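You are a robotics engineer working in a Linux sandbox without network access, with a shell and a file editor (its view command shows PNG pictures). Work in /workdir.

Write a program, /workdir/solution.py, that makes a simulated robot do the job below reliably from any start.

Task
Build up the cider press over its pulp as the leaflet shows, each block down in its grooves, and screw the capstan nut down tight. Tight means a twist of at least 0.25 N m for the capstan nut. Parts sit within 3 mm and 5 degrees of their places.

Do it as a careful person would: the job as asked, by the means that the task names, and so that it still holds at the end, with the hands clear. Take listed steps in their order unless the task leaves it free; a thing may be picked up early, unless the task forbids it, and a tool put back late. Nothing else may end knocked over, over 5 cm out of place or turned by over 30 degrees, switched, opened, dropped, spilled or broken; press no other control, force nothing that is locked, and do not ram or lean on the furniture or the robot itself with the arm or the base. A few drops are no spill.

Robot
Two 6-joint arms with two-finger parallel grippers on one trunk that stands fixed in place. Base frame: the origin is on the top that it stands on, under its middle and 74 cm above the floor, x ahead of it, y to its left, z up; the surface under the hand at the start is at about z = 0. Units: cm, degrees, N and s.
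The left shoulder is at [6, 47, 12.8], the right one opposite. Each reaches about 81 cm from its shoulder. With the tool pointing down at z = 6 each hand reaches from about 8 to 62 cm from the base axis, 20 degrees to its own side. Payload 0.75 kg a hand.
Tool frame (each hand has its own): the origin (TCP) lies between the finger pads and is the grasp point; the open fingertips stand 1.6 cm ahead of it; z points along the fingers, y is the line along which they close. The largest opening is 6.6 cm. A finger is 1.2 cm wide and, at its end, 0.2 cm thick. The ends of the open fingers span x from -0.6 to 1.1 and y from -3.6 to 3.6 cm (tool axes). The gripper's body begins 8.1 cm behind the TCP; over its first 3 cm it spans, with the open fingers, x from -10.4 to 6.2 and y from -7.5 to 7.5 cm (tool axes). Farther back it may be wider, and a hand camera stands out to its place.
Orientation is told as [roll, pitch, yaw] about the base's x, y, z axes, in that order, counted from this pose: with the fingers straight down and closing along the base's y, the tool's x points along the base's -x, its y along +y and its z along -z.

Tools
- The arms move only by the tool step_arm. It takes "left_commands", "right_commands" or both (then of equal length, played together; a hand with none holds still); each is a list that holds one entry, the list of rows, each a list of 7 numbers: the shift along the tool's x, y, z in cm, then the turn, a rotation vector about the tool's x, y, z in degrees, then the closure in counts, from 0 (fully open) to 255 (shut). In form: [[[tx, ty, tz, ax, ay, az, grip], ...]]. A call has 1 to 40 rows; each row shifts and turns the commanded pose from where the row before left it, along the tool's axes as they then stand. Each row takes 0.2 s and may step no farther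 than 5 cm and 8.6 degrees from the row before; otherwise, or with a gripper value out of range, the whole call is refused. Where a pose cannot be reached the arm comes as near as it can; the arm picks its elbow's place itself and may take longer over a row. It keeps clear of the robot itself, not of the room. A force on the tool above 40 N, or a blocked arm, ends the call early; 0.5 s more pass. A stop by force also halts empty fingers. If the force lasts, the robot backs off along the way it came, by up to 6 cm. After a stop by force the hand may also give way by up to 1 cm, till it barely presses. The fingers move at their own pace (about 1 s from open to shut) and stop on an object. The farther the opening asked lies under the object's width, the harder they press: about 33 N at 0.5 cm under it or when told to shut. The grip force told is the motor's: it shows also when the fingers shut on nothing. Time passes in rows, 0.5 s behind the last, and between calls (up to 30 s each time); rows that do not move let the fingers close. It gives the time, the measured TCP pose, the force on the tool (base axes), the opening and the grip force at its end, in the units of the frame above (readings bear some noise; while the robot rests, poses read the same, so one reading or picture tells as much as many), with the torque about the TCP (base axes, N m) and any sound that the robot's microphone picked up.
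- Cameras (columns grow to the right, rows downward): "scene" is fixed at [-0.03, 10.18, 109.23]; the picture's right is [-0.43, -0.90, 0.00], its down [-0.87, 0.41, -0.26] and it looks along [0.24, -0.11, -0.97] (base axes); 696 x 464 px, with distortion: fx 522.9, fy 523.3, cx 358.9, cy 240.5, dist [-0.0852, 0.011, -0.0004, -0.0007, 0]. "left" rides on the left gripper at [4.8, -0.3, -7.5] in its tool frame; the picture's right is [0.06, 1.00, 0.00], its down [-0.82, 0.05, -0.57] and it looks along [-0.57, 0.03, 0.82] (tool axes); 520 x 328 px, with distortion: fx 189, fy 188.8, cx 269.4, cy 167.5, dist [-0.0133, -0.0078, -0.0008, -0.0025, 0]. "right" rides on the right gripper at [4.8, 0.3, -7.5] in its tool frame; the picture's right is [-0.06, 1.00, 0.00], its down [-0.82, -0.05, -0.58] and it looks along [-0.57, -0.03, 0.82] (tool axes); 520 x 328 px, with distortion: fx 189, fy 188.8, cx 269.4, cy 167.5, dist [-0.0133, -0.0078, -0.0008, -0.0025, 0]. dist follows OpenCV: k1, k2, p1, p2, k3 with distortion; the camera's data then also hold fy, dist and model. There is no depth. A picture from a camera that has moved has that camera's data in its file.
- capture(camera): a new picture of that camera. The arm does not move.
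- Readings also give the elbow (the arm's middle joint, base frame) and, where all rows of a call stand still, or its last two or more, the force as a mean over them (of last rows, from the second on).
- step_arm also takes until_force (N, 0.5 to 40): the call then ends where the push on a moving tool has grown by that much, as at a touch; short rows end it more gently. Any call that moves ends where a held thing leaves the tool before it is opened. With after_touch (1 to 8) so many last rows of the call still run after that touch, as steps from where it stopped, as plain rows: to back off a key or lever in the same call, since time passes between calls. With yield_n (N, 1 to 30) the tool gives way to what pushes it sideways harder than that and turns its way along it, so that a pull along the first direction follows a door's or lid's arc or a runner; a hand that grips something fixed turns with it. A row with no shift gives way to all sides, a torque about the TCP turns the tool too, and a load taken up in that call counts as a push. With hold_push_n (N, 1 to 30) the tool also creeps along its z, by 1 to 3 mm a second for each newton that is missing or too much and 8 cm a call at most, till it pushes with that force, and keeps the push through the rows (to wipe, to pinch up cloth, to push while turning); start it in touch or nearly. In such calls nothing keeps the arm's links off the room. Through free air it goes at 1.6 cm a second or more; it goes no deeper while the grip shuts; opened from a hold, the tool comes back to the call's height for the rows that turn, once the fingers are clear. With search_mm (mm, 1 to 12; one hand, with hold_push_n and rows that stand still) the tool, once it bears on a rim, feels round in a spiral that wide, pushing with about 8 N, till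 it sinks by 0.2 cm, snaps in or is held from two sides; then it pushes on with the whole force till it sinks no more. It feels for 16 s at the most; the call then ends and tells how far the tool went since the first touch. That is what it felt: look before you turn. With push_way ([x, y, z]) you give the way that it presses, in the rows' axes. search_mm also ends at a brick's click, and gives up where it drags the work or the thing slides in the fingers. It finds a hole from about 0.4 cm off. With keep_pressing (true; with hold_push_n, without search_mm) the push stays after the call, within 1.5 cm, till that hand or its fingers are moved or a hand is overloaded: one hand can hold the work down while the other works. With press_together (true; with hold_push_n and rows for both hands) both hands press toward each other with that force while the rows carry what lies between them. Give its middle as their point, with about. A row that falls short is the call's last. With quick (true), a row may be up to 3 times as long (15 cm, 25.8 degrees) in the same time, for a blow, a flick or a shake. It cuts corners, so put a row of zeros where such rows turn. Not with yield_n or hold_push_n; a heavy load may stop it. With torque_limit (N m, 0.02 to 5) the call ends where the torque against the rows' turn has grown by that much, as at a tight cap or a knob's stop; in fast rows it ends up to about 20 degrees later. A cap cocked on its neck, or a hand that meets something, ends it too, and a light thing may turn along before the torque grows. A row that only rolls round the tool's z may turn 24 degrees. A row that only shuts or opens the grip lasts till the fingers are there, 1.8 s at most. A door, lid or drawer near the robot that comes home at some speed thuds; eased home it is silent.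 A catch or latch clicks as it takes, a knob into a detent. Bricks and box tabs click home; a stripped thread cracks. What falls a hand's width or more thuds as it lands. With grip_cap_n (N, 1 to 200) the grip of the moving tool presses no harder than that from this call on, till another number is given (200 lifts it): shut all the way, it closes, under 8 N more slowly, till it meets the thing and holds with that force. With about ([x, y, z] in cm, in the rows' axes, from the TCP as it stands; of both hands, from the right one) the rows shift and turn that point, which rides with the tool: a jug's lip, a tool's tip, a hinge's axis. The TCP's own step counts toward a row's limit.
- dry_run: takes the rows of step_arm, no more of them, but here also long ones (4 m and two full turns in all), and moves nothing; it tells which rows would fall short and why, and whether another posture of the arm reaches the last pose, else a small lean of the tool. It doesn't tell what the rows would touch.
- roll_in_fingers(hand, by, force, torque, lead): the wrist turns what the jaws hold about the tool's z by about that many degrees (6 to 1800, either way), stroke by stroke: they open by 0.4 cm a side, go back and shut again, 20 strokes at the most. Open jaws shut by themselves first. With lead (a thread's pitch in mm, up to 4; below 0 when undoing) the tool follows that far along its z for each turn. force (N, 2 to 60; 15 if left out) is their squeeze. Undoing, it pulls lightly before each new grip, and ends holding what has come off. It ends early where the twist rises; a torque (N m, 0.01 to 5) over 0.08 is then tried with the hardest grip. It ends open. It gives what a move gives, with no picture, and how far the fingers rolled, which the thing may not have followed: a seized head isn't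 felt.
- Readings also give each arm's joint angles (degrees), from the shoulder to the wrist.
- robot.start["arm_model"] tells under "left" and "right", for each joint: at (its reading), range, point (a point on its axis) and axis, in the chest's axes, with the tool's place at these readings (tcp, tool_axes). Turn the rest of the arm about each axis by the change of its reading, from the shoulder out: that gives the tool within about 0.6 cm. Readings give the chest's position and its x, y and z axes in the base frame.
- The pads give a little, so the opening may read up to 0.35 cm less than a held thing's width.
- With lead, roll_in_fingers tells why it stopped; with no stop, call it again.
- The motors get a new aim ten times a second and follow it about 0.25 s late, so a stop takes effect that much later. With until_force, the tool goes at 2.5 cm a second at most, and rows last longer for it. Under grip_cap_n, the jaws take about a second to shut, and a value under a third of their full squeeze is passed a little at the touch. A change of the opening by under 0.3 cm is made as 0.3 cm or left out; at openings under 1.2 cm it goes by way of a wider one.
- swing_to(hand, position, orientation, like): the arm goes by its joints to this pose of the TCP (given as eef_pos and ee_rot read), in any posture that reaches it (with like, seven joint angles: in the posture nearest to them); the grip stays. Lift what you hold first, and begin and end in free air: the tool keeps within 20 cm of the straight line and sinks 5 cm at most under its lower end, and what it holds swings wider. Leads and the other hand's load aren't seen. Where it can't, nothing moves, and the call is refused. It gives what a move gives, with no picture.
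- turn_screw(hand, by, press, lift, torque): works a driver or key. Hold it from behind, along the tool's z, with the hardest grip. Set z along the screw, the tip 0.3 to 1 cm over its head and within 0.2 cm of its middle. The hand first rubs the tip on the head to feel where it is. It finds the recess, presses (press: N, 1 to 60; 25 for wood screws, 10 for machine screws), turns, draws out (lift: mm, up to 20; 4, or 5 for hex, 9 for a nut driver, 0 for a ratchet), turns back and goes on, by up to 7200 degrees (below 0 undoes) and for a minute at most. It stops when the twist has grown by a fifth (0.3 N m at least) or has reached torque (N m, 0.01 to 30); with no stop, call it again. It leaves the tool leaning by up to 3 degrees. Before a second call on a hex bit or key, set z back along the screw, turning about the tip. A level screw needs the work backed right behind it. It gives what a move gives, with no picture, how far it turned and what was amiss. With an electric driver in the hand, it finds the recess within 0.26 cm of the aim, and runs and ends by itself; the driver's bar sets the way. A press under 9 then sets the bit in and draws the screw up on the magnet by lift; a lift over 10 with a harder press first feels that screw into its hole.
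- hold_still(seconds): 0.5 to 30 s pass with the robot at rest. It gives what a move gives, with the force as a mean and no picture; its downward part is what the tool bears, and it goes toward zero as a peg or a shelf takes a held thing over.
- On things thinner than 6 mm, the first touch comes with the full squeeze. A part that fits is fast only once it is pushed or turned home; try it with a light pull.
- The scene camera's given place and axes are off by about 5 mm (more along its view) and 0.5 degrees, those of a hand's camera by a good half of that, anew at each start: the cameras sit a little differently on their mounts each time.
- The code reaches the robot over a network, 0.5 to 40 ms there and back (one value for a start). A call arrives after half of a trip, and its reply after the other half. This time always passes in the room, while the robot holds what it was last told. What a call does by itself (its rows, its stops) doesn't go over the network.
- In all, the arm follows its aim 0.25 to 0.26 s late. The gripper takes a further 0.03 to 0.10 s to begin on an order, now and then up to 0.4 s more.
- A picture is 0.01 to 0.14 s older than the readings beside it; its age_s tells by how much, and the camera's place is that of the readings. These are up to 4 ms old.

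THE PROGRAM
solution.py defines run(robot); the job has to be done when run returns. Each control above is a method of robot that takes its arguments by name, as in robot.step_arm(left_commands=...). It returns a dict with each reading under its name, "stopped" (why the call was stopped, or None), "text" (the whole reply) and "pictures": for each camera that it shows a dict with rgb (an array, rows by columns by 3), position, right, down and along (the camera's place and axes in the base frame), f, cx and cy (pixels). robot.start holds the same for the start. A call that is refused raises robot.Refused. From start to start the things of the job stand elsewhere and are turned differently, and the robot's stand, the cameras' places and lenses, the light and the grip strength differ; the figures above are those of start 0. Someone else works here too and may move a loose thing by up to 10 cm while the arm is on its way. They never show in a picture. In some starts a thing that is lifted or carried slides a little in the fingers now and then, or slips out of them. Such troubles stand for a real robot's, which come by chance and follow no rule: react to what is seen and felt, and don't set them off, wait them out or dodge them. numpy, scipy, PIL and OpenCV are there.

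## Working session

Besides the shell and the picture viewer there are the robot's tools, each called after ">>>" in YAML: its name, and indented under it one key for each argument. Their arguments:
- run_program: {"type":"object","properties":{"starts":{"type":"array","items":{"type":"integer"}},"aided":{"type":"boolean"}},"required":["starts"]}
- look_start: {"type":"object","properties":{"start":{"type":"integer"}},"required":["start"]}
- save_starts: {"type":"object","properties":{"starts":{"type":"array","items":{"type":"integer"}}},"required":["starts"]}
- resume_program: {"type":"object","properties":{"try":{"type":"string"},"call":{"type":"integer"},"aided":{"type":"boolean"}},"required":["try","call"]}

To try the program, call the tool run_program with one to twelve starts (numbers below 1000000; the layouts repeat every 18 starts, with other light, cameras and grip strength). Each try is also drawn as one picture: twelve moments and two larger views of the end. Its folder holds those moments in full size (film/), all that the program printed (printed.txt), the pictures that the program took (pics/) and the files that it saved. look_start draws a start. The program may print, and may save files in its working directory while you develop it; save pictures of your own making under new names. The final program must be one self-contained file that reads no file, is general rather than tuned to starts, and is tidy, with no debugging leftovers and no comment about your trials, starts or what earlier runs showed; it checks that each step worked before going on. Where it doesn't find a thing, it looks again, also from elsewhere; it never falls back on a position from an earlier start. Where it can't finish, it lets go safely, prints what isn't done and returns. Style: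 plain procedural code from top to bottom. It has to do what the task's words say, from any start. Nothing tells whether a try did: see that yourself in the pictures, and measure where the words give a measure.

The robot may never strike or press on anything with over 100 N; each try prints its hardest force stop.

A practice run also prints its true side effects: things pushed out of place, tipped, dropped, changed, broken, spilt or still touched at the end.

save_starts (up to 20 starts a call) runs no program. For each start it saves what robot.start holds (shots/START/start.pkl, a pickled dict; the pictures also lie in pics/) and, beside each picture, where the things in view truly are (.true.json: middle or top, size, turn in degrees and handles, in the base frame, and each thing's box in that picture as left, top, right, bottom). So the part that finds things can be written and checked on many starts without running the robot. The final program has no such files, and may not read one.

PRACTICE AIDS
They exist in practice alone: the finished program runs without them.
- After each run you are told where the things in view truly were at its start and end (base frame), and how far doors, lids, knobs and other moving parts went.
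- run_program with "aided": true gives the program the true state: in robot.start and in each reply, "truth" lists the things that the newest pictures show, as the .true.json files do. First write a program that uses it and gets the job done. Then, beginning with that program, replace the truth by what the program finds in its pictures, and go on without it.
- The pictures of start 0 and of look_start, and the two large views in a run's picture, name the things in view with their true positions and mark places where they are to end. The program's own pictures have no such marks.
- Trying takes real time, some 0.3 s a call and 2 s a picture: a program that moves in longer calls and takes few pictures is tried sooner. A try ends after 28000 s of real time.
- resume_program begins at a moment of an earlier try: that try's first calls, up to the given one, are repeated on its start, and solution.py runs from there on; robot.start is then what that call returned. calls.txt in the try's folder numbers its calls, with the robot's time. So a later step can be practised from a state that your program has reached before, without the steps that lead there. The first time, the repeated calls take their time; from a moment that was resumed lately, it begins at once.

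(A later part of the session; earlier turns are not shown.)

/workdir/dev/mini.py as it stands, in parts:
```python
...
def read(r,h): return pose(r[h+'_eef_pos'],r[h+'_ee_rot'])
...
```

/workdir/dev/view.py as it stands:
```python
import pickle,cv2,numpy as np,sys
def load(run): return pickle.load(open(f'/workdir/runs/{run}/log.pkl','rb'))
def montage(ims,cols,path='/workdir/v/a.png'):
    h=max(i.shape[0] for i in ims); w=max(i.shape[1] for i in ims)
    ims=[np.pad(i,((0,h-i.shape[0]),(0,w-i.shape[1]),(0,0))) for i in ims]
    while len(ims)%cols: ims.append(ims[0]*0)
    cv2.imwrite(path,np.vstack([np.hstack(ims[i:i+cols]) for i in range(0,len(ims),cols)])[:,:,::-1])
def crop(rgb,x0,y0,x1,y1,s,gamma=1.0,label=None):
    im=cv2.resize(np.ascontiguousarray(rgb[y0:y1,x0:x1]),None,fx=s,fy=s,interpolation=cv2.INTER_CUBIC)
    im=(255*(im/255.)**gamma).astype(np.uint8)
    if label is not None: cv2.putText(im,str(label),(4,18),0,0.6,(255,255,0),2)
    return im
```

View /workdir/v/a.png

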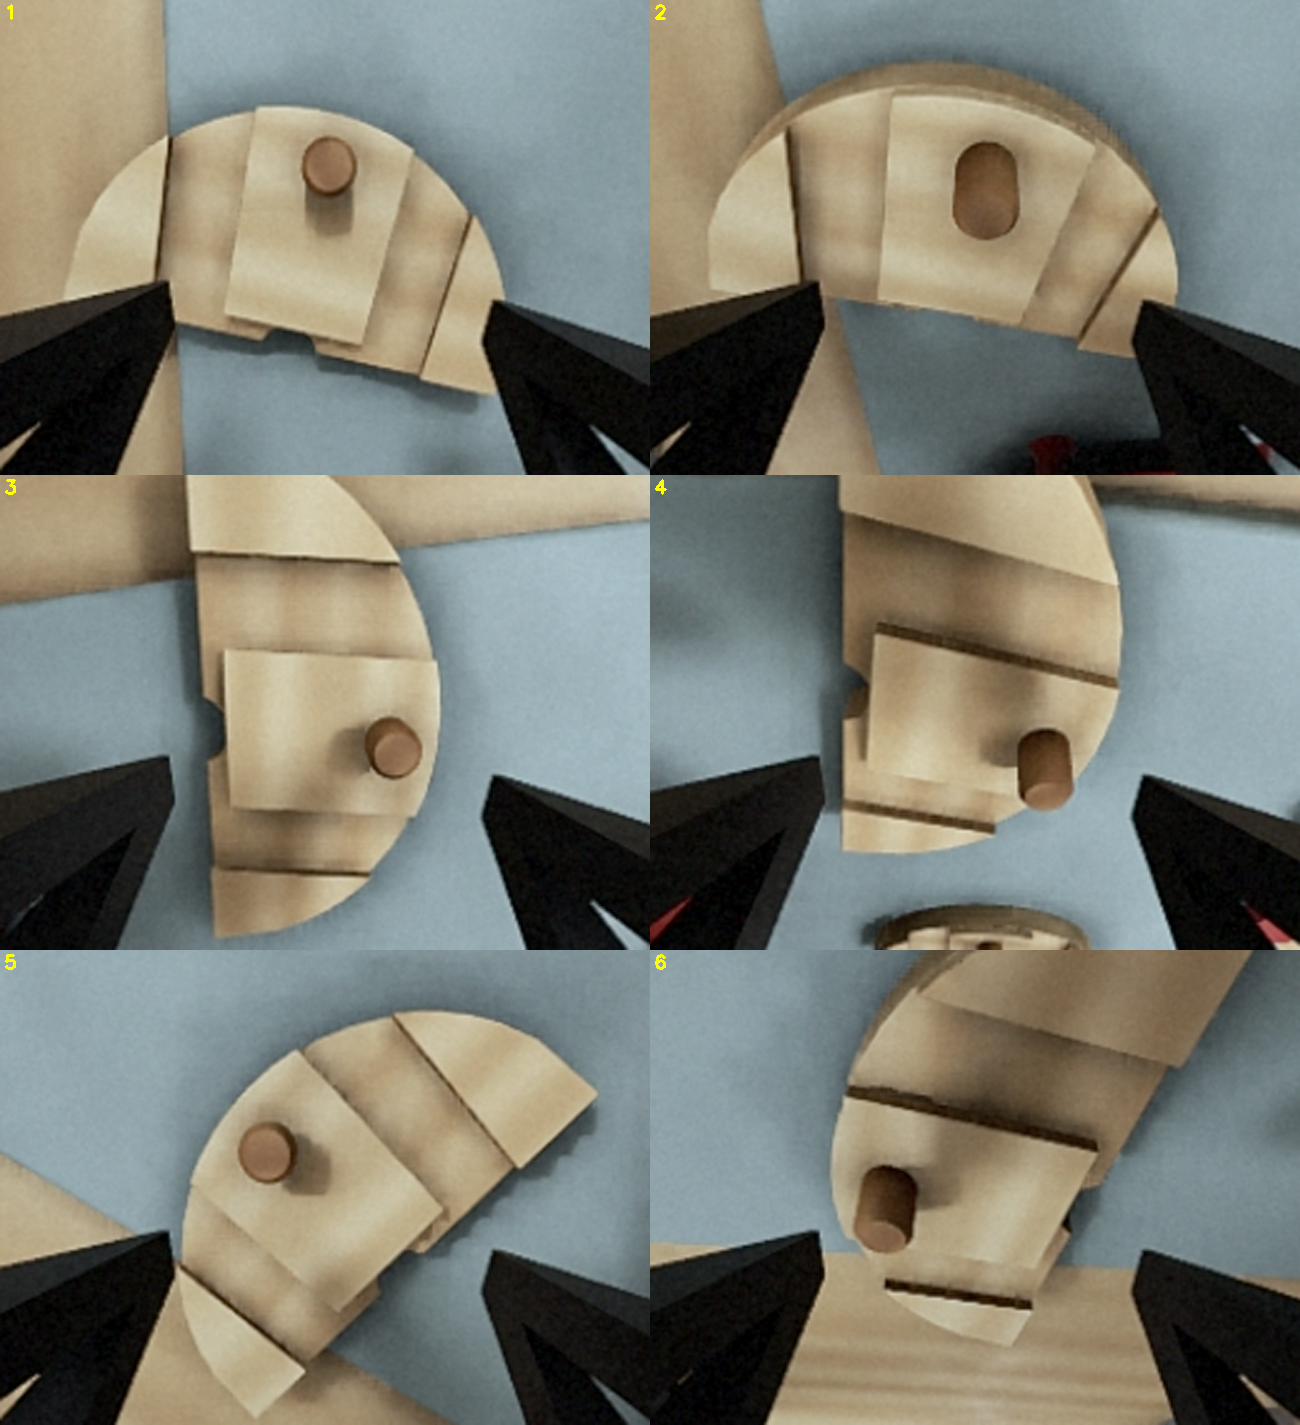

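View /workdir/v/b.png

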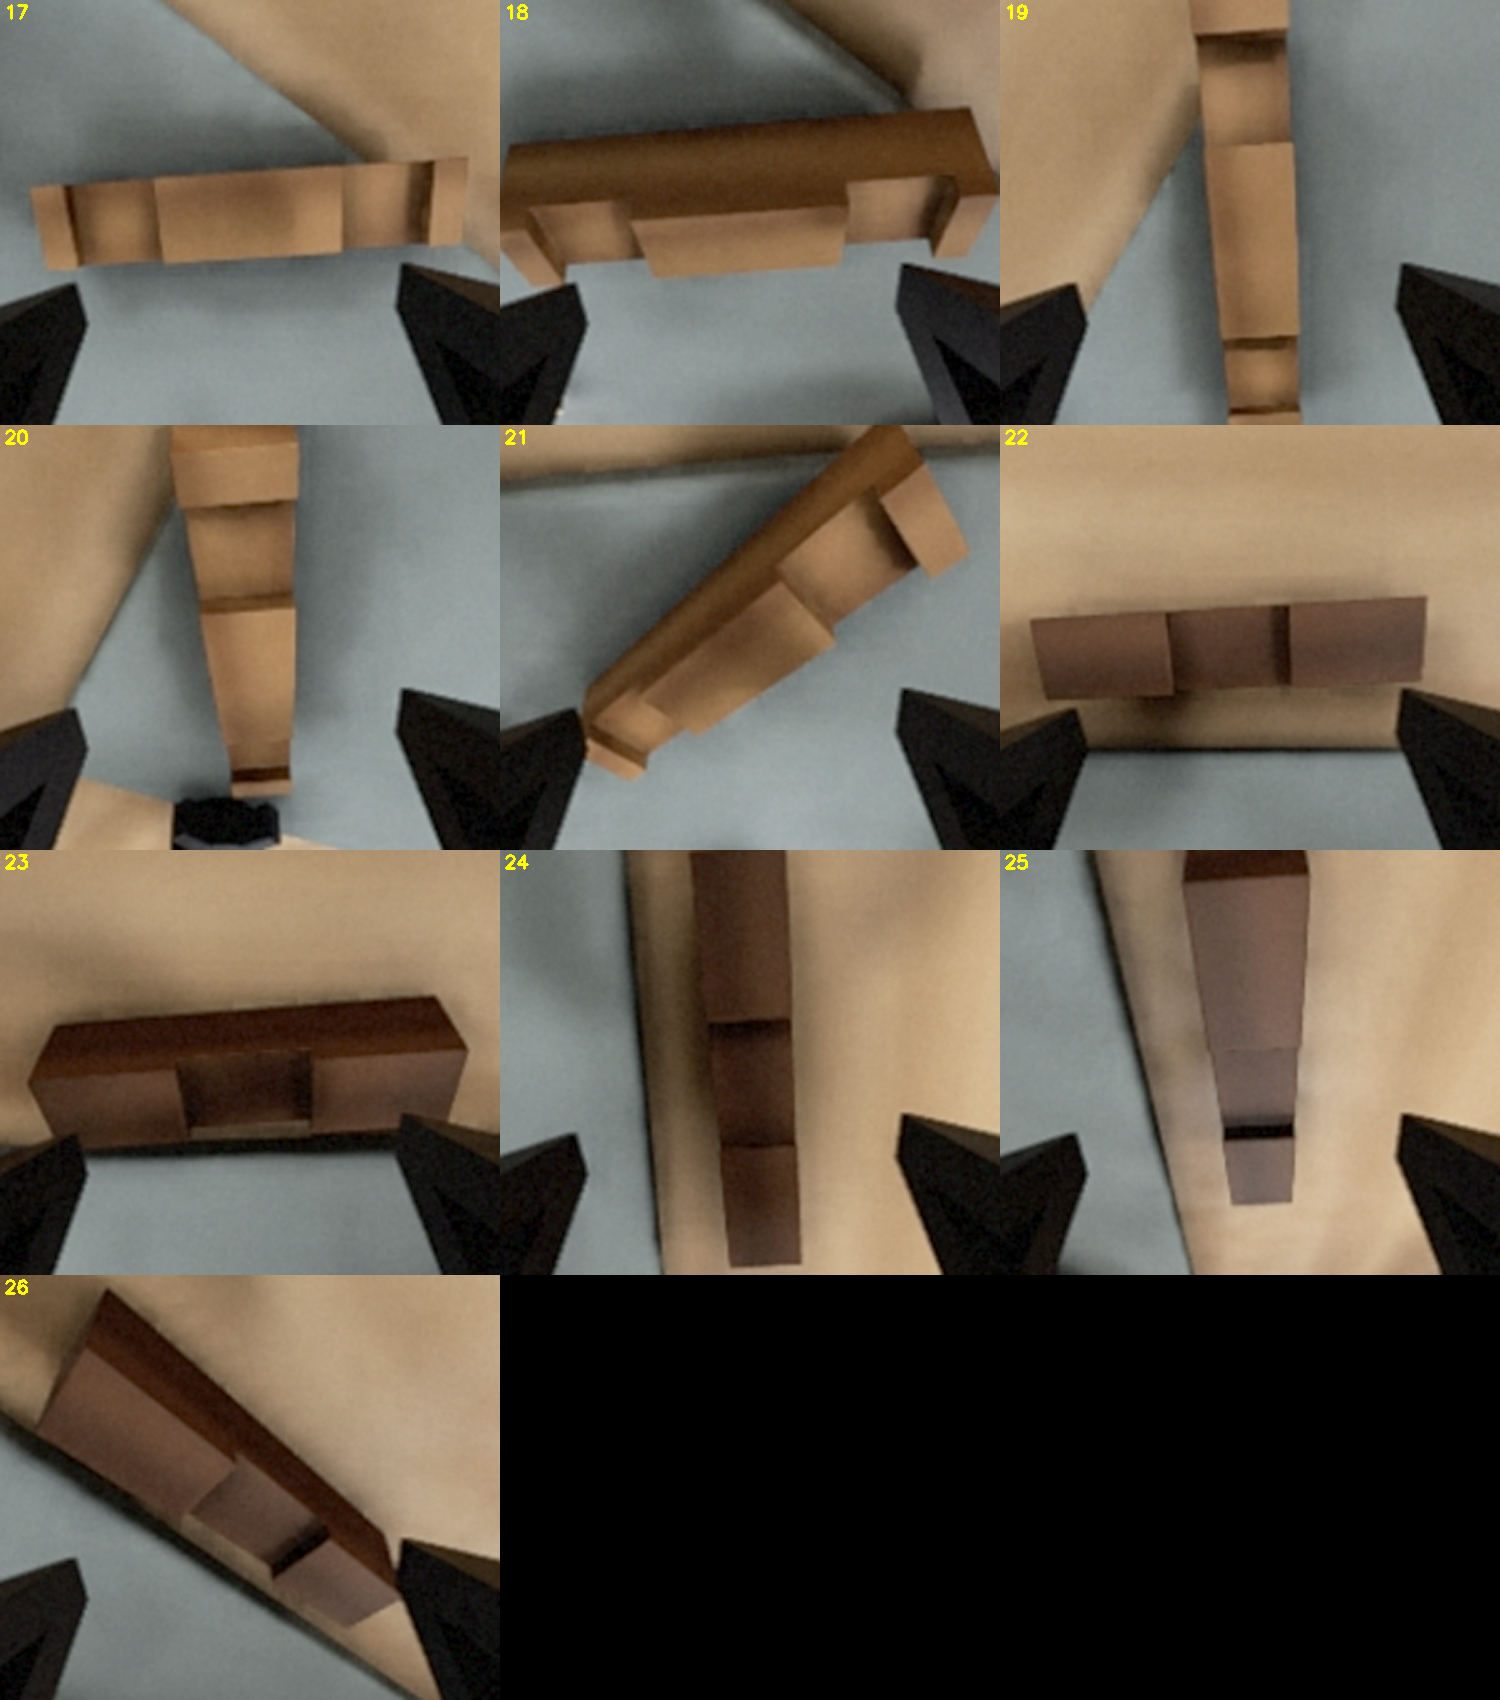

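```bash
cd /workdir; python3 -c "
import sys; sys.path.insert(0,'dev')
from view import *
L=load('004_start0')
montage([crop(l['pic']['rgb'],175,10,375,170,2.0,0.6 if l['tag']=='nut' else 0.8,i) for i,l in enumerate(L) if l['tag'] in('bar','nut','collar')],4)
montage([crop(L[i]['pic']['rgb'],140,0,400,220,2.8,0.8,i) for i in (12,13,16,35)],2,'v/b.png')
"
```

```text
(no output)
```

View /workdir/v/a.png

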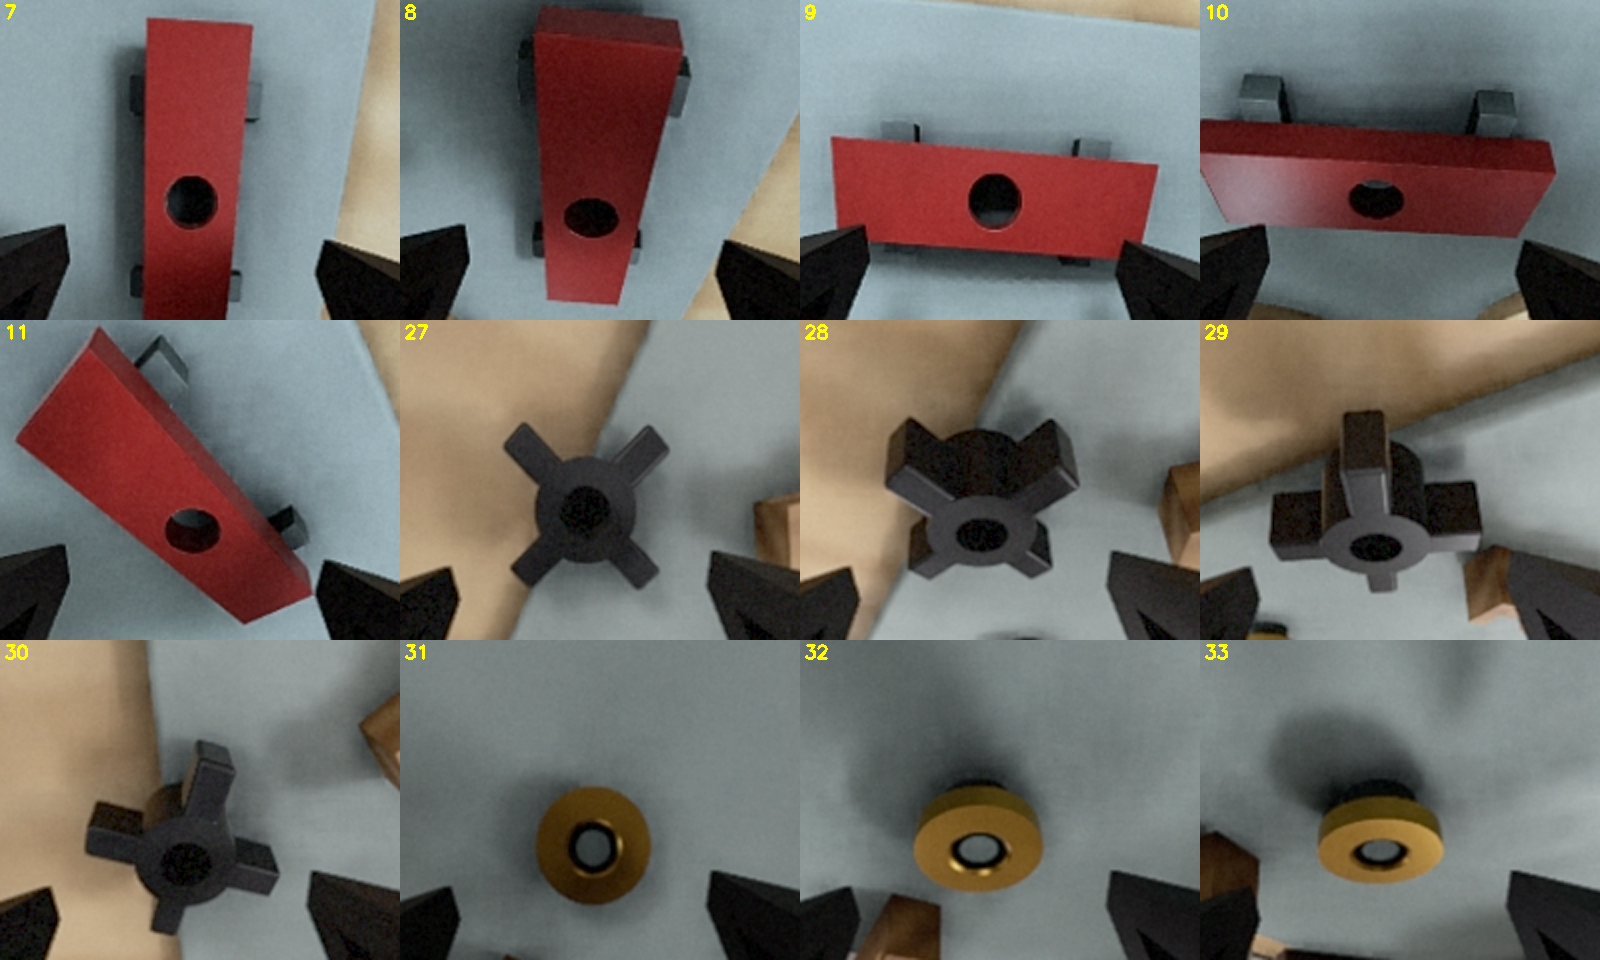

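View /workdir/v/b.png

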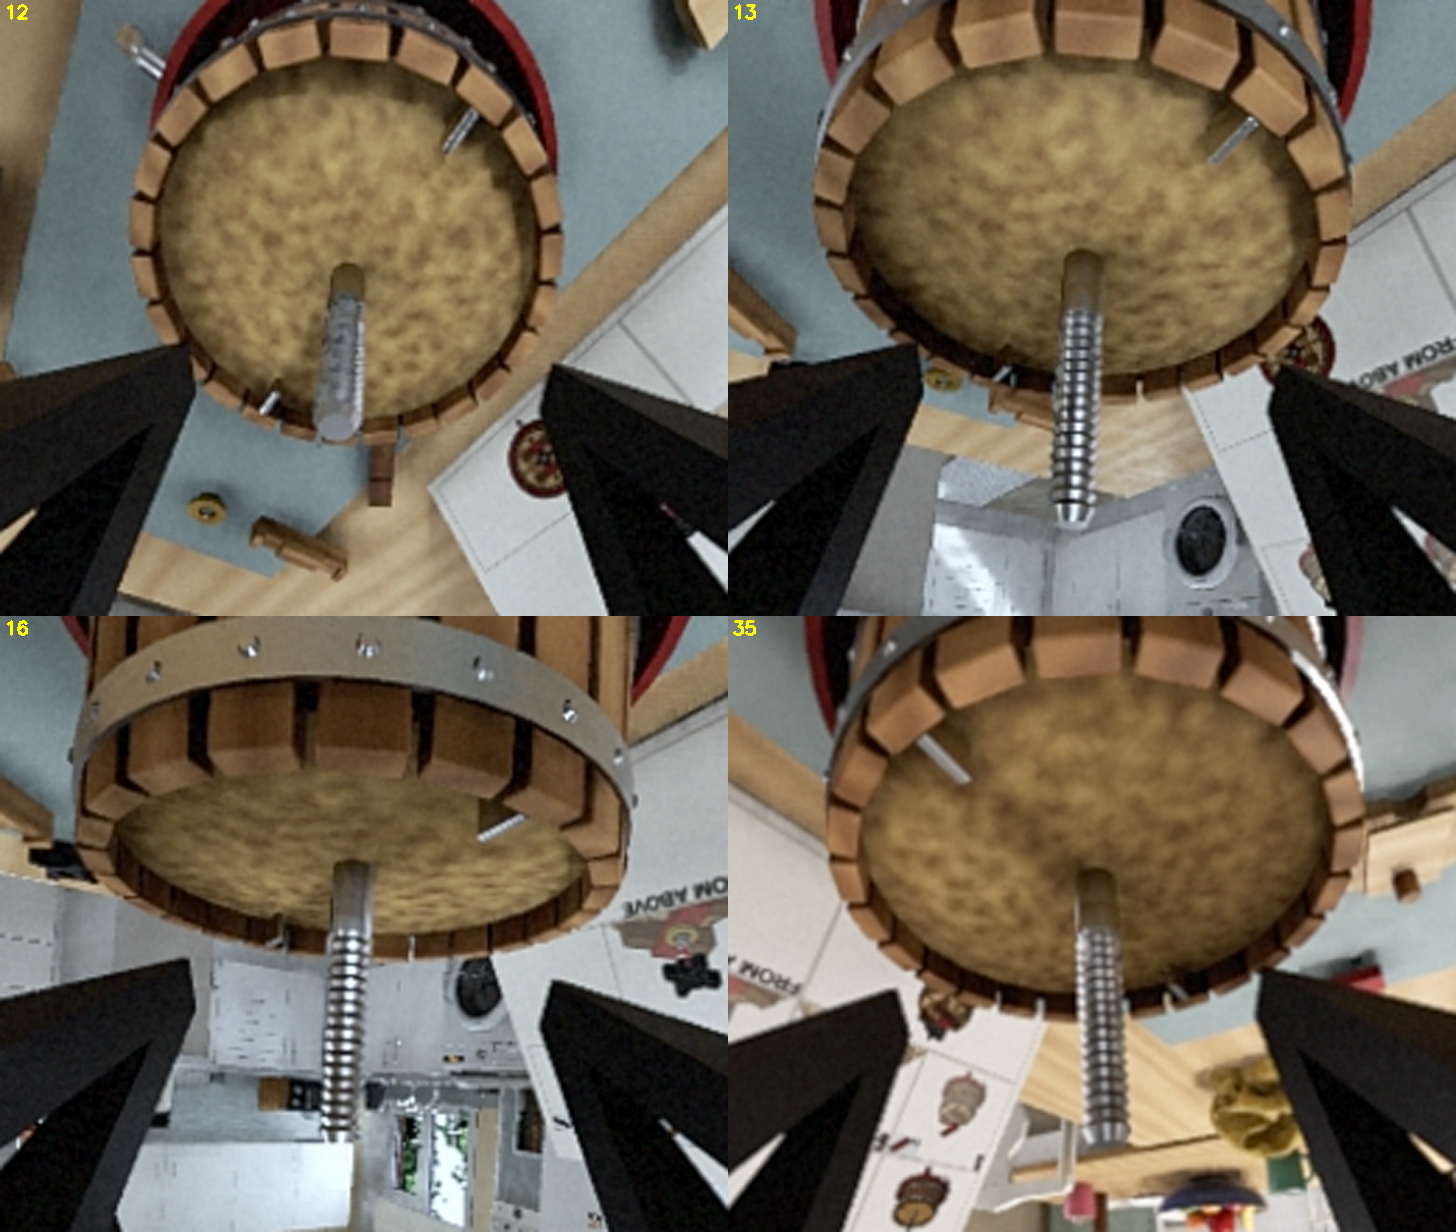

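```bash
cd /workdir; cat > dev/geo.py <<'EOF'
import cv2
import numpy as np
from scipy.spatial import ConvexHull
from scipy.spatial.transform import Rotation

# ---------------------------------------------------------------- poses (4 x 4, cm and degrees)

UP = np.array([0.0, 0.0, 1.0])


def unit(v):
    return v / (np.linalg.norm(v, axis=-1, keepdims=True) + 1e-12)


def pose(at=(0, 0, 0), turn=(0, 0, 0)):
    """The pose at a point, turned by a rotation vector in degrees."""
    T = np.eye(4)
    T[:3, :3] = cv2.Rodrigues(np.radians(np.asarray(turn, float)))[0]
    T[:3, 3] = at
    return T


def shift(x=0.0, y=0.0, z=0.0):
    return pose((x, y, z))


def spin(x=0.0, y=0.0, z=0.0):
    return pose(turn=(x, y, z))


def inv(T):
    out = np.eye(4)
    out[:3, :3] = T[:3, :3].T
    out[:3, 3] = -T[:3, :3].T @ T[:3, 3]
    return out


def apply(T, points):
    return np.asarray(points) @ T[:3, :3].T + T[:3, 3]


def six(T):
    """A pose as its shift and its rotation vector."""
    return np.r_[T[:3, 3], Rotation.from_matrix(T[:3, :3]).as_rotvec(degrees=True)]


def gap(A, B):
    """Distance and angle between two poses."""
    d = six(inv(A) @ B)
    return np.linalg.norm(d[:3]), np.linalg.norm(d[3:])


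def angle(a, b):
    return np.degrees(np.arccos(np.clip(unit(np.asarray(a, float)) @ unit(np.asarray(b, float)), -1, 1)))


def wrap(a, period=360.0):
    return (a + period / 2) % period - period / 2


def heading(v):
    return np.degrees(np.arctan2(v[1], v[0]))


# ---------------------------------------------------------------- shapes, as unions of convex solids


def box(x0, x1, y0, y1, z0, z1):
    return np.array([[x, y, z] for x in (x0, x1) for y in (y0, y1) for z in (z0, z1)], float)


def prism(outline, z0, z1):
    return np.array([[x, y, z] for x, y in outline for z in (z0, z1)], float)


def arc(radius, start=0.0, end=360.0, step=15.0):
    a = np.radians(np.linspace(start, end, int(np.ceil(abs(end - start) / step)) + 1))
    return radius * np.c_[np.cos(a), np.sin(a)]


def disc(radius, z0, z1, x=0.0, step=15.0):
    return prism(arc(radius, step=step)[:-1] + (x, 0), z0, z1)


def depth_in(shape, points):
    """How far points lie outside a shape; below 0 inside."""
    d = points @ shape['planes'][:, :3].T + shape['planes'][:, 3]
    return np.maximum.reduceat(d, shape['first'], axis=1).min(axis=1)


def make_shape(solids, bore=None, spacing=0.2, unseen=0):
    """Planes and edge samples of a union of convex solids.

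    bore is (radius, heights of its rims) of a hole along z; the last `unseen` solids give no edges.
    """
    planes, first, samples = [], [], []
    for k, corners in enumerate(solids):
        hull = ConvexHull(corners)
        first.append(len(planes))
        planes += list(np.unique(hull.equations.round(6) + 0.0, axis=0))
        if k >= len(solids) - unseen:
            continue
        for i, near in enumerate(hull.neighbors):
            for corner, j in enumerate(near):
                n1, n2 = hull.equations[i, :3], hull.equations[j, :3]
                if j > i and n1 @ n2 < 0.99999:
                    a, b = corners[np.delete(hull.simplices[i], corner)]
                    count = max(1, round(np.linalg.norm(b - a) / spacing))
                    samples += [np.r_[a + (b - a) * (s + 0.5) / count, unit(b - a), n1, n2] for s in range(count)]
    shape = {'planes': np.array(planes), 'first': np.array(first), 'corners': np.vstack(solids)}
    samples = np.array(samples).reshape(-1, 12)
    across = np.cross(samples[:, 3:6], samples[:, 6:9])
    filled = sum(depth_in(shape, samples[:, :3] + 0.06 * (np.cos(a) * samples[:, 6:9] + np.sin(a) * across)) < 0
                 for a in np.radians(np.arange(22.5, 360, 45)))
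    smooth = np.sum(samples[:, 6:9] * samples[:, 9:12], axis=1) > 0.9
    samples = samples[np.where(smooth, filled < 6, (filled != 4) & (filled < 8))]
    if bore:
        samples = samples[np.hypot(samples[:, 0], samples[:, 1]) > bore[0]]
        ring = np.array([[x, y, z, -y / bore[0], x / bore[0], 0, 0, 0, 1, 1, 0, 0]
                         for x, y in arc(bore[0], step=12)[:-1] for z in bore[1]])
        samples = np.vstack([samples, ring[depth_in(shape, ring[:, :3]) < 0.01]])
    shape.update(points=samples[:, :3], along=samples[:, 3:6], face1=samples[:, 6:9], face2=samples[:, 9:12])
    shape['smooth'] = np.sum(shape['face1'] * shape['face2'], axis=1) > 0.9
    return shape


def hidden_by(shape, eye, points, margin=-0.02):
    """Which points the shape, grown by the margin, hides from the eye (all in the shape's frame)."""
    planes = shape['planes']
    at_eye = planes[:, :3] @ eye + planes[:, 3] - margin
    rate = (points - eye) @ planes[:, :3].T
    rate[np.abs(rate) < 1e-9] = 1e-9
    t = -at_eye / rate
    enter = np.maximum.reduceat(np.where(rate < 0, t, 0.0), shape['first'], axis=1)
    leave = np.minimum.reduceat(np.where(rate > 0, t, 1.0), shape['first'], axis=1)
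    return (np.maximum(enter, 0) < np.minimum(leave, 1)).any(axis=1)


# ---------------------------------------------------------------- pictures


def make_view(picture):
    """A picture with its lens and the camera's pose as it is read."""
    T = np.eye(4)
    T[:3, :3] = Rotation.from_matrix(np.c_[picture['right'], picture['down'], picture['along']]).as_matrix()
    T[:3, 3] = picture['position']
    rgb = np.asarray(picture['rgb'], np.float32)
    tone = cv2.GaussianBlur(np.sqrt(rgb + 12.0) * 16.0, (0, 0), 0.6)
    return {'rgb': rgb, 'tone': tone, 'read': T, 'dist': np.asarray(picture.get('dist', np.zeros(5)), float),
            'f': np.array([picture['f'], picture.get('fy', picture['f'])]),
            'c': np.array([picture['cx'], picture['cy']])}


def project(view, points):
    """Pixels of points in the camera's frame."""
    z = np.maximum(points[..., 2], 0.5)
    x, y = np.clip(points[..., 0] / z, -2, 2), np.clip(points[..., 1] / z, -2, 2)
    k1, k2, p1, p2, k3 = view['dist']
    r2 = x * x + y * y
    bend = 1 + r2 * (k1 + r2 * (k2 + r2 * k3))
    u = x * bend + 2 * p1 * x * y + p2 * (r2 + 2 * x * x)
    v = y * bend + p1 * (r2 + 2 * y * y) + 2 * p2 * x * y
    return np.stack([u, v], axis=-1) * view['f'] + view['c']


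def in_picture(view, pixels, border=2):
    h, w = view['rgb'].shape[:2]
    return (pixels >= border).all(axis=-1) & (pixels[..., 0] < w - 1 - border) & (pixels[..., 1] < h - 1 - border)


def read_at(image, pixels):
    flat = pixels.reshape(-1, pixels.shape[-2], 2).astype(np.float32)
    values = cv2.remap(image, flat, None, cv2.INTER_LINEAR, borderMode=cv2.BORDER_REPLICATE)
    return values.reshape(pixels.shape[:-1] + image.shape[2:])


def seen_edges(view, shape, T, screens=()):
    """The edge samples of a shape at T (camera's frame) that show: points, pixels and normals in the picture.

    screens lists (shape, pose, margin) of what may stand in front.
    """
    eye = inv(T)[:3, 3]
    sight = eye - shape['points']
    front1, front2 = np.sum(shape['face1'] * sight, axis=1) > 0, np.sum(shape['face2'] * sight, axis=1) > 0
    keep = np.where(shape['smooth'], front1 != front2, front1 | front2)
    points, along = shape['points'][keep], shape['along'][keep]
    placed = apply(T, points)
    keep = in_picture(view, project(view, placed)) & (placed[:, 2] > 1)
    points, along = points[keep], along[keep]
    keep = ~hidden_by(shape, eye, points)
    for other, S, margin in screens:
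        keep &= ~hidden_by(other, inv(S)[:3, 3], apply(inv(S) @ T, points), margin)
    points, along = points[keep], along[keep]
    pixels = project(view, apply(T, points))
    tangent = unit(project(view, apply(T, points + 0.02 * along)) - pixels)
    return points, pixels, np.c_[-tangent[:, 1], tangent[:, 0]]


def edge_profiles(view, pixels, normals, span):
    """The strength of the picture's edges along each normal, every half pixel."""
    steps = np.arange(-span - 1, span + 1.01, 0.5)
    line = pixels[:, None] + steps[None, :, None] * normals[:, None]
    side = np.c_[normals[:, 1], -normals[:, 0]][:, None]
    tone = sum(read_at(view['tone'], line + s * side) for s in (-1.5, 0, 1.5)) / 3
    step = tone[:, 2:] - tone[:, :-2]
    grey = step.mean(axis=2, keepdims=True)
    return steps[1:-1], np.sqrt(grey[..., 0] ** 2 + 4 * np.mean((step - grey) ** 2, axis=2))


def edge_peaks(view, pixels, normals, span, count=4):
    """The places of the strongest edges along each normal and how far to trust them."""
    steps, strength = edge_profiles(view, pixels, normals, span)
    left, mid, right = strength[:, :-2], strength[:, 1:-1], strength[:, 2:]
    peak = np.where((mid > left) & (mid >= right), mid, 0)
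    place = steps[1:-1] + 0.25 * np.clip((left - right) / np.minimum(left - 2 * mid + right, -1e-6), -1, 1)
    order = np.argsort(-peak, axis=1)[:, :count]
    peak = np.take_along_axis(peak, order, axis=1)
    return np.take_along_axis(place, order, axis=1), peak ** 2 / (peak ** 2 + 36)


def fit(view, shape, T, slack, screens=(), spans=(8, 5, 3, 2), prior=None):
    """Moves a shape (pose T in the camera's frame) onto the picture's edges.

    slack tells how far it may lie from the prior, along and about its own axes. Gives the pose, the share
    of its edges that was found, their number and the information matrix.
    """
    prior = T if prior is None else prior
    stiff = np.diag(1 / np.asarray(slack, float) ** 2) if np.ndim(slack) == 1 else slack
    found, info = np.zeros(1), np.zeros((6, 6))
    for span in spans:
        points, pixels, normals = seen_edges(view, shape, T, screens)
        if len(points) < 12:
            return T, 0.0, 0, np.zeros((6, 6))
        places, trust = edge_peaks(view, pixels, normals, span)
        for width in span * np.array([0.6, 0.45, 0.35, 0.3]):
            placed = apply(T, points)
            off = places - np.sum((project(view, placed) - pixels) * normals, axis=1)[:, None]
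            weight = trust * np.exp(-0.5 * (off / width) ** 2)
            found = weight.max(axis=1)
            error = np.sum(weight * off, axis=1) / (weight.sum(axis=1) + 1e-9)
            pull = normals * view['f'] / placed[:, 2:]
            pull = np.c_[pull, -np.sum(pull * placed[:, :2], axis=1) / placed[:, 2]] @ T[:3, :3]
            J = np.c_[pull, np.radians(np.cross(points, pull))]
            weighted = J.T * found / (8 * width ** 2)
            info = weighted @ J
            move = np.linalg.solve(info + stiff, weighted @ error - stiff @ six(inv(prior) @ T))
            T = T @ pose(move[:3], move[3:])
    return T, float(found.mean()), len(found), info
EOF
cat > dev/dims.py <<'EOF'
from geo import *
def long_(d):
    L,W,H=5.2,1.0,2.6; f=H-d['dep']
    return make_shape([box(-L,L,-W,W,0,f),box(-L,-d['b'],-W,W,f,H),box(-d['a'],d['a'],-W,W,f,H),box(d['b'],L,-W,W,f,H)])
def dark_(d):
    L,W,H=4.8,1.0,2.6; f=H-d['dep']
    return make_shape([box(-L,L,-W,W,0,f),box(-L,-d['a'],-W,W,f,H),box(d['a'],L,-W,W,f,H)])
def bar_(d): return make_shape([box(-4.6,4.6,-1.4,1.4,0,d['h'])],bore=(d['r'],[d['h']]))
def collar_(d): return make_shape([disc(1.6,0,d['h'],step=10)],bore=(d['r'],[d['h']]))
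def nut_(d):
    return make_shape([disc(d['R'],0,d['h']),box(-2.9,2.9,-d['w'],d['w'],d['z0'],d['z1']),box(-d['w'],d['w'],-2.9,2.9,d['z0'],d['z1'])],bore=(d['r'],[d['h']]),spacing=0.15)
def strip(R,x0,y0,y1):
    y1=min(y1,np.sqrt(R*R-x0*x0)); y0=max(y0,-np.sqrt(R*R-x0*x0))
    return np.vstack([arc(R,np.degrees(np.arcsin(y0/R)),np.degrees(np.arcsin(y1/R)),4),[[x0,y0],[x0,y1]]])
def plate_(d):
    R=7.05;t=d['t'];u=t+d['dep']
    return make_shape([prism(strip(R,d['x0'],-9,9),0,t),prism(strip(R,d['x0'],-9,-d['b']),t,u),prism(strip(R,d['x0'],d['b'],9),t,u),prism(strip(R,d['x1'],-d['a'],d['a']),t,u),disc(d['kr'],u,3.5,x=d['kx'])],bore=(d['r'],[t]),spacing=0.25)
def press_(d):
    # origin: axis at stave top
    S=[apply(spin(z=15*k+d['ph']),box(d['ri'],d['ro'],-d['w'],d['w'],-8,0)) for k in range(24)]
    S+=[np.vstack([disc(d['rs'],d['pulp'],d['top']-0.3),disc(d['rs']-0.2,d['top']-0.3,d['top'])])]
    S+=[box(-d['ft'],d['ft'],d['fi'],d['ri'],d['pulp'],d['fz']),box(-d['ft'],d['ft'],-d['ri'],-d['fi'],d['pulp'],d['fz'])]
    S+=[disc(d['hr'],d['h0'],d['h1'],step=6),disc(d['ri']+0.05,-8,d['pulp'],step=7.5),disc(9.8,d['tray']-1,d['tray'],step=6)]
    return make_shape(S,spacing=0.3)
def overlay(view,shape,T,screens=(),s=3,box_=None,gamma=0.8,col=(0,255,0),im=None):
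    pts,px,n=seen_edges(view,shape,T,screens)
    if box_ is None:
        lo=np.maximum(px.min(0)-12,0).astype(int) if len(px) else np.array([0,0]); hi=(px.max(0)+12).astype(int) if len(px) else np.array([520,328]); box_=(*lo,*hi)
    x0,y0,x1,y1=box_
    if im is None:
        im=cv2.resize(view['rgb'][y0:y1,x0:x1],None,fx=s,fy=s,interpolation=cv2.INTER_CUBIC).clip(0,255)
        im=(255*(im/255)**gamma).astype(np.uint8)
    for p in px: cv2.circle(im,tuple(((p-(x0,y0)+0.5)*s*16-8).astype(int)),14,col,-1,cv2.LINE_AA,4)
    return im
EOF
cat > dev/t1.py <<'EOF'
import sys; sys.path.insert(0,'/workdir/dev')
from dims import *; from view import *
L=load('004_start0')
D=dict(long=dict(a=2.2,b=4.4,dep=0.6),dark=dict(a=1.5,dep=0.6),bar=dict(r=.72,h=1.2),collar=dict(r=.72,h=.6),nut=dict(R=1.5,h=2.4,w=.4,z0=.8,z1=2.38,r=.65),
 plate=dict(t=1.2,dep=.4,x0=.25,x1=1.0,a=2.0,b=4.2,kr=.6,kx=5.6,r=.85),
 press=dict(ri=7.3,ro=8.1,w=.8,ph=0,rs=.6,pulp=-1.2,top=9,ft=.12,fi=5.8,fz=0,hr=8.3,h0=-2.6,h1=-1.4,tray=-9))
W=dict(long=pose([22,-29.1,1.1],[0,0,-52]),dark=pose([15.9,-15.8,0],[0,0,-87]),bar=pose([31,35,2.1]),collar=pose([38,-30.5,2.1]),nut=pose([27.2,-38.9,1.1],[0,0,70]),
 plate=pose([23.6,19.9,1.1],[0,0,81])@shift(-3.65),press=pose([34,0.5,13.7]))
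MK=dict(long=long_,dark=dark_,bar=bar_,collar=collar_,nut=nut_,plate=plate_,press=press_)
def robust(view,sh,T,n=40,tr=0.6):
    rng=np.random.default_rng(0); best=None
    for i in range(n):
        T0=T@pose(rng.normal(0,tr,3)*(i>0),rng.normal(0,2,3)*(i>0))
        r=fit(view,sh,T0,[1,1,1,5,5,5],prior=T,spans=(10,6,4,3,2,2))
        if best is None or r[1]>best[1]: best=r
    return best
if __name__=='__main__':
    out={};ims={}
    for i,l in enumerate(L):
        tag=l['tag']
        if tag not in D: continue
        v=make_view(l['pic']); sh=MK[tag](D[tag]); T=inv(v['read'])@W[tag]
        r=robust(v,sh,T,20 if tag=='press' else 30); out[i]=r[0]
        true=W[tag]@inv(r[0])
        print(i,tag,round(r[1],2),r[2],(true[:3,3]-v['read'][:3,3]).round(2),six(true@inv(v['read']))[3:].round(1))
        ims.setdefault(tag,[]).append(overlay(v,sh,r[0],s=2))
    pickle.dump(out,open('/workdir/dev/poses0.pkl','wb'))
    montage(ims['press'][:2]+ims['press'][4:8],3); montage([x for t in ims if t!='press' for x in ims[t][:3]],6,'/workdir/v/b.png')
EOF
time python3 dev/t1.py
```

```text
1 plate 0.46 335 [-0.11  0.46 -0.4 ] [-3.3  0.7  0.4]
2 plate 0.44 425 [-0.09 -0.22 -0.21] [-0.9  0.5 -0. ]
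3 plate 0.57 344 [ 1.05  0.74 -0.17] [-4.3  3.5 -0.2]
4 plate 0.57 337 [ 0.56 -0.38  0.36] [-0.1  3.1  0.2]
5 plate 0.51 357 [-0.82  0.29 -0.26] [-2.  -1.2  1.4]
6 plate 0.51 357 [-0.87  0.79  0.15] [-2.9 -2.3  2.5]
7 bar 0.82 150 [-0.02 -0.22 -0.05] [-0.1 -0.5  0.3]
8 bar 0.75 176 [-0.03 -0.3   0.05] [-0.4 -0.2  0.5]
9 bar 0.77 150 [-0.27 -0.41 -0.08] [ 0.5 -0.1  0.3]
10 bar 0.78 208 [-0.48 -0.19  0.09] [ 0.1 -0.9  1. ]
11 bar 0.73 228 [-0.04 -0.36  0.2 ] [0.4 0.3 0.1]
12 press 0.52 1099 [-0.28  0.16 -1.13] [-1.3 -0.4  0.2]
13 press 0.55 959 [-0.23 -0.11 -0.89] [-0.5 -0.   0.3]
14 press 0.55 1306 [-0.29 -0.35 -0.8 ] [ 0.  -0.1  0.4]
15 press 0.54 1318 [-0.29  0.1  -0.89] [-0.7 -0.1  0.5]
16 press 0.5 1030 [-0.39  0.13 -1.36] [-1.6 -0.6  0.4]
17 long 0.74 196 [-0.08  0.25 -0.04] [ 0.3  0.2 -0.7]
18 long 0.71 278 [-0.14  0.4   0.01] [ 0.4  0.3 -0.5]
19 long 0.74 194 [ 0.12  0.16 -0.1 ] [ 0.3 -0.5 -0.7]
20 long 0.72 219 [0.13 0.18 0.07] [ 1.1 -0.2 -0.4]
21 long 0.65 278 [0.05 0.36 0.08] [ 0.6  0.4 -0.4]
22 dark 0.67 168 [-0.04  0.31 -0.  ] [ 0.3  0.4 -0.4]
23 dark 0.66 242 [0.   0.33 0.18] [ 0.7  1.1 -0.2]
24 dark 0.68 168 [-0.41 -0.12 -0.01] [ 1.4 -0.1 -0.3]
25 dark 0.77 182 [-0.33  0.14  0.05] [ 0.4  0.  -0.2]
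26 dark 0.66 250 [-0.22  0.29  0.08] [ 0.8  0.9 -0.2]
27 nut 0.47 258 [-0.57 -0.09 -0.22] [ 1.9 -2.6 -0.4]
28 nut 0.52 312 [-0.06  0.25 -0.09] [ 0.4 -0.5 -0.1]
29 nut 0.56 296 [-0.06  0.11  0.13] [-0.8  0.5  0.8]
30 nut 0.44 306 [-0.26  0.22 -0.18] [ 0.4 -1.7  0.3]
31 collar 0.75 66 [ 0.02  0.5  -0.56] [-0.8  0.2 -0. ]
32 collar 0.62 88 [ 0.33  0.52 -0.28] [0.1 0.4 0. ]
33 collar 0.71 88 [ 0.05  0.61 -0.23] [-0.6  0.3  0.1]
34 press 0.5 1126 [ 0.04 -0.14 -0.93] [1.1 0.8 0. ]
35 press 0.52 963 [-0.21  0.01 -0.95] [0.8 0.3 0. ]
36 press 0.52 1326 [-0.22 -0.06 -0.91] [1.4 0.1 0.2]
37 press 0.52 1329 [ 0.01 -0.2  -0.96] [ 0.5  0.6 -0.1]
38 press 0.46 1026 [-0.31  0.06 -0.98] [ 0.7  0.3 -0.1]
real	0m54.005s
user	1m21.948s
sys	0m2.110s
```

View /workdir/v/a.png

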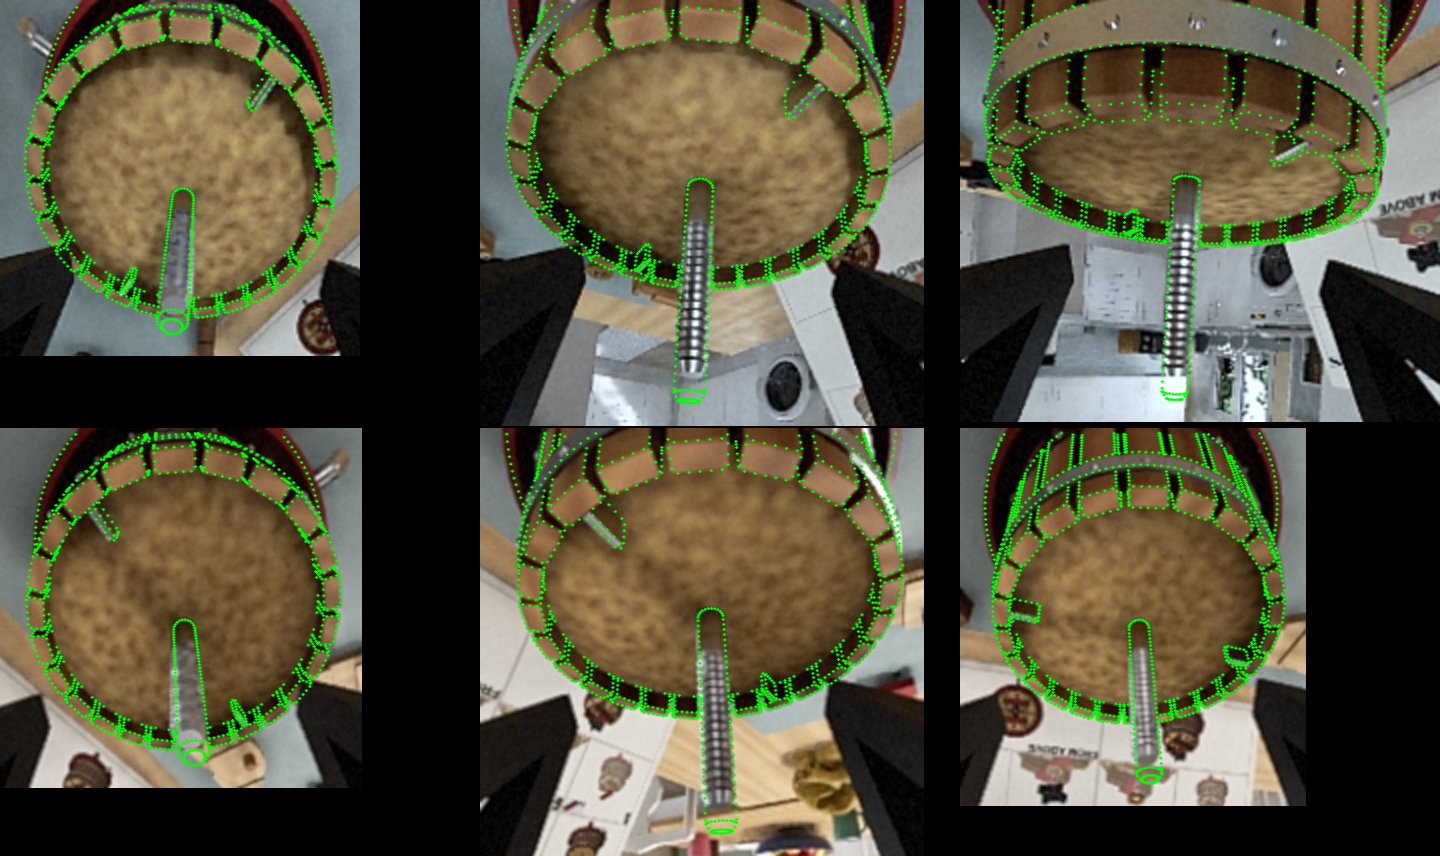

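```bash
cd /workdir; cat > dev/t2.py <<'EOF'
import os; os.environ['OMP_NUM_THREADS']='1'; os.environ['OPENBLAS_NUM_THREADS']='1'
from t1 import *
P=pickle.load(open('/workdir/dev/poses0.pkl','rb'))
D['press'].update(top=8.1,h0=-2.5,h1=-1.3,tray=-9.3)
D['plate'].update(a=2.0,b=4.3,kx=5.4)
def score(tag,d,views,refit=True,keep=False,wid=0.8):
    sh=MK[tag](d); tot=0;n=0
    for i,v in views:
        T=fit(v,sh,P[i],[1,1,1,5,5,5],spans=(3,2,2))[0] if refit else P[i]
        if keep: P[i]=T
        pts,px,nr=seen_edges(v,sh,T); pl,tr=edge_peaks(v,px,nr,3)
        tot+=(tr*np.exp(-0.5*(pl/wid)**2)).max(1).sum(); n+=len(px)
    return tot/n
for tag in sys.argv[1:]:
    views=[(i,make_view(l['pic'])) for i,l in enumerate(L) if l['tag']==tag]; d=D[tag]
    if tag=='press': views=[views[k] for k in (0,1,2,4,6,8)]
    for it,st in enumerate([0.1,0.1,0.05,0.025]):
        for k in d:
            if k=='ph': continue
            s0=score(tag,d,views,keep=True)
            rng=(-6,-4,-2,-1,1,2,4,6) if it==0 and k in('tray','pulp','fi','fz','h0','h1','kx','z0','t','top') else (-2,-1,1,2)
            c=[(s0,d[k])]
            for m in rng:
                try: c.append((score(tag,{**d,k:d[k]+m*st},views,refit=tag!='press'),d[k]+m*st))
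                except Exception as e: pass
            d[k]=round(max(c)[1],3)
        print(tag,round(max(c)[0],3),d,flush=True)
EOF
cd dev; (python3 t2.py press > /tmp/o1 &  python3 t2.py long dark bar collar nut plate > /tmp/o2; wait); cat /tmp/o1; awk 'NR%4==0' /tmp/o2
```

```text
press 0.653 {'ri': 7.3, 'ro': 8.1, 'w': 0.8, 'ph': 0, 'rs': 0.7, 'pulp': -1.2, 'top': 7.9, 'ft': 0.12, 'fi': 5.9, 'fz': 0, 'hr': 8.3, 'h0': -2.5, 'h1': -1.3, 'tray': -9.9}
press 0.655 {'ri': 7.3, 'ro': 8.1, 'w': 0.8, 'ph': 0, 'rs': 0.7, 'pulp': -1.2, 'top': 7.9, 'ft': 0.12, 'fi': 5.9, 'fz': 0, 'hr': 8.3, 'h0': -2.5, 'h1': -1.3, 'tray': -9.9}
press 0.693 {'ri': 7.35, 'ro': 8.1, 'w': 0.85, 'ph': 0, 'rs': 0.7, 'pulp': -1.2, 'top': 7.95, 'ft': 0.17, 'fi': 5.95, 'fz': 0, 'hr': 8.3, 'h0': -2.45, 'h1': -1.2, 'tray': -9.95}
press 0.695 {'ri': 7.35, 'ro': 8.1, 'w': 0.85, 'ph': 0, 'rs': 0.7, 'pulp': -1.175, 'top': 7.95, 'ft': 0.17, 'fi': 5.925, 'fz': 0, 'hr': 8.3, 'h0': -2.45, 'h1': -1.2, 'tray': -10.0}
long 0.747 {'a': 2.225, 'b': 4.4, 'dep': 0.6}
dark 0.728 {'a': 1.5, 'dep': 0.5}
bar 0.856 {'r': 0.77, 'h': 1.175}
collar 0.776 {'r': 0.67, 'h': 0.55}
nut 0.713 {'R': 1.55, 'h': 2.4, 'w': 0.475, 'z0': 0.65, 'z1': 2.38, 'r': 0.75}
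plate 0.78 {'t': 1.35, 'dep': 0.475, 'x0': 0.25, 'x1': 0.95, 'a': 2.2, 'b': 4.425, 'kr': 0.7, 'kx': 5.6, 'r': 0.925}
```

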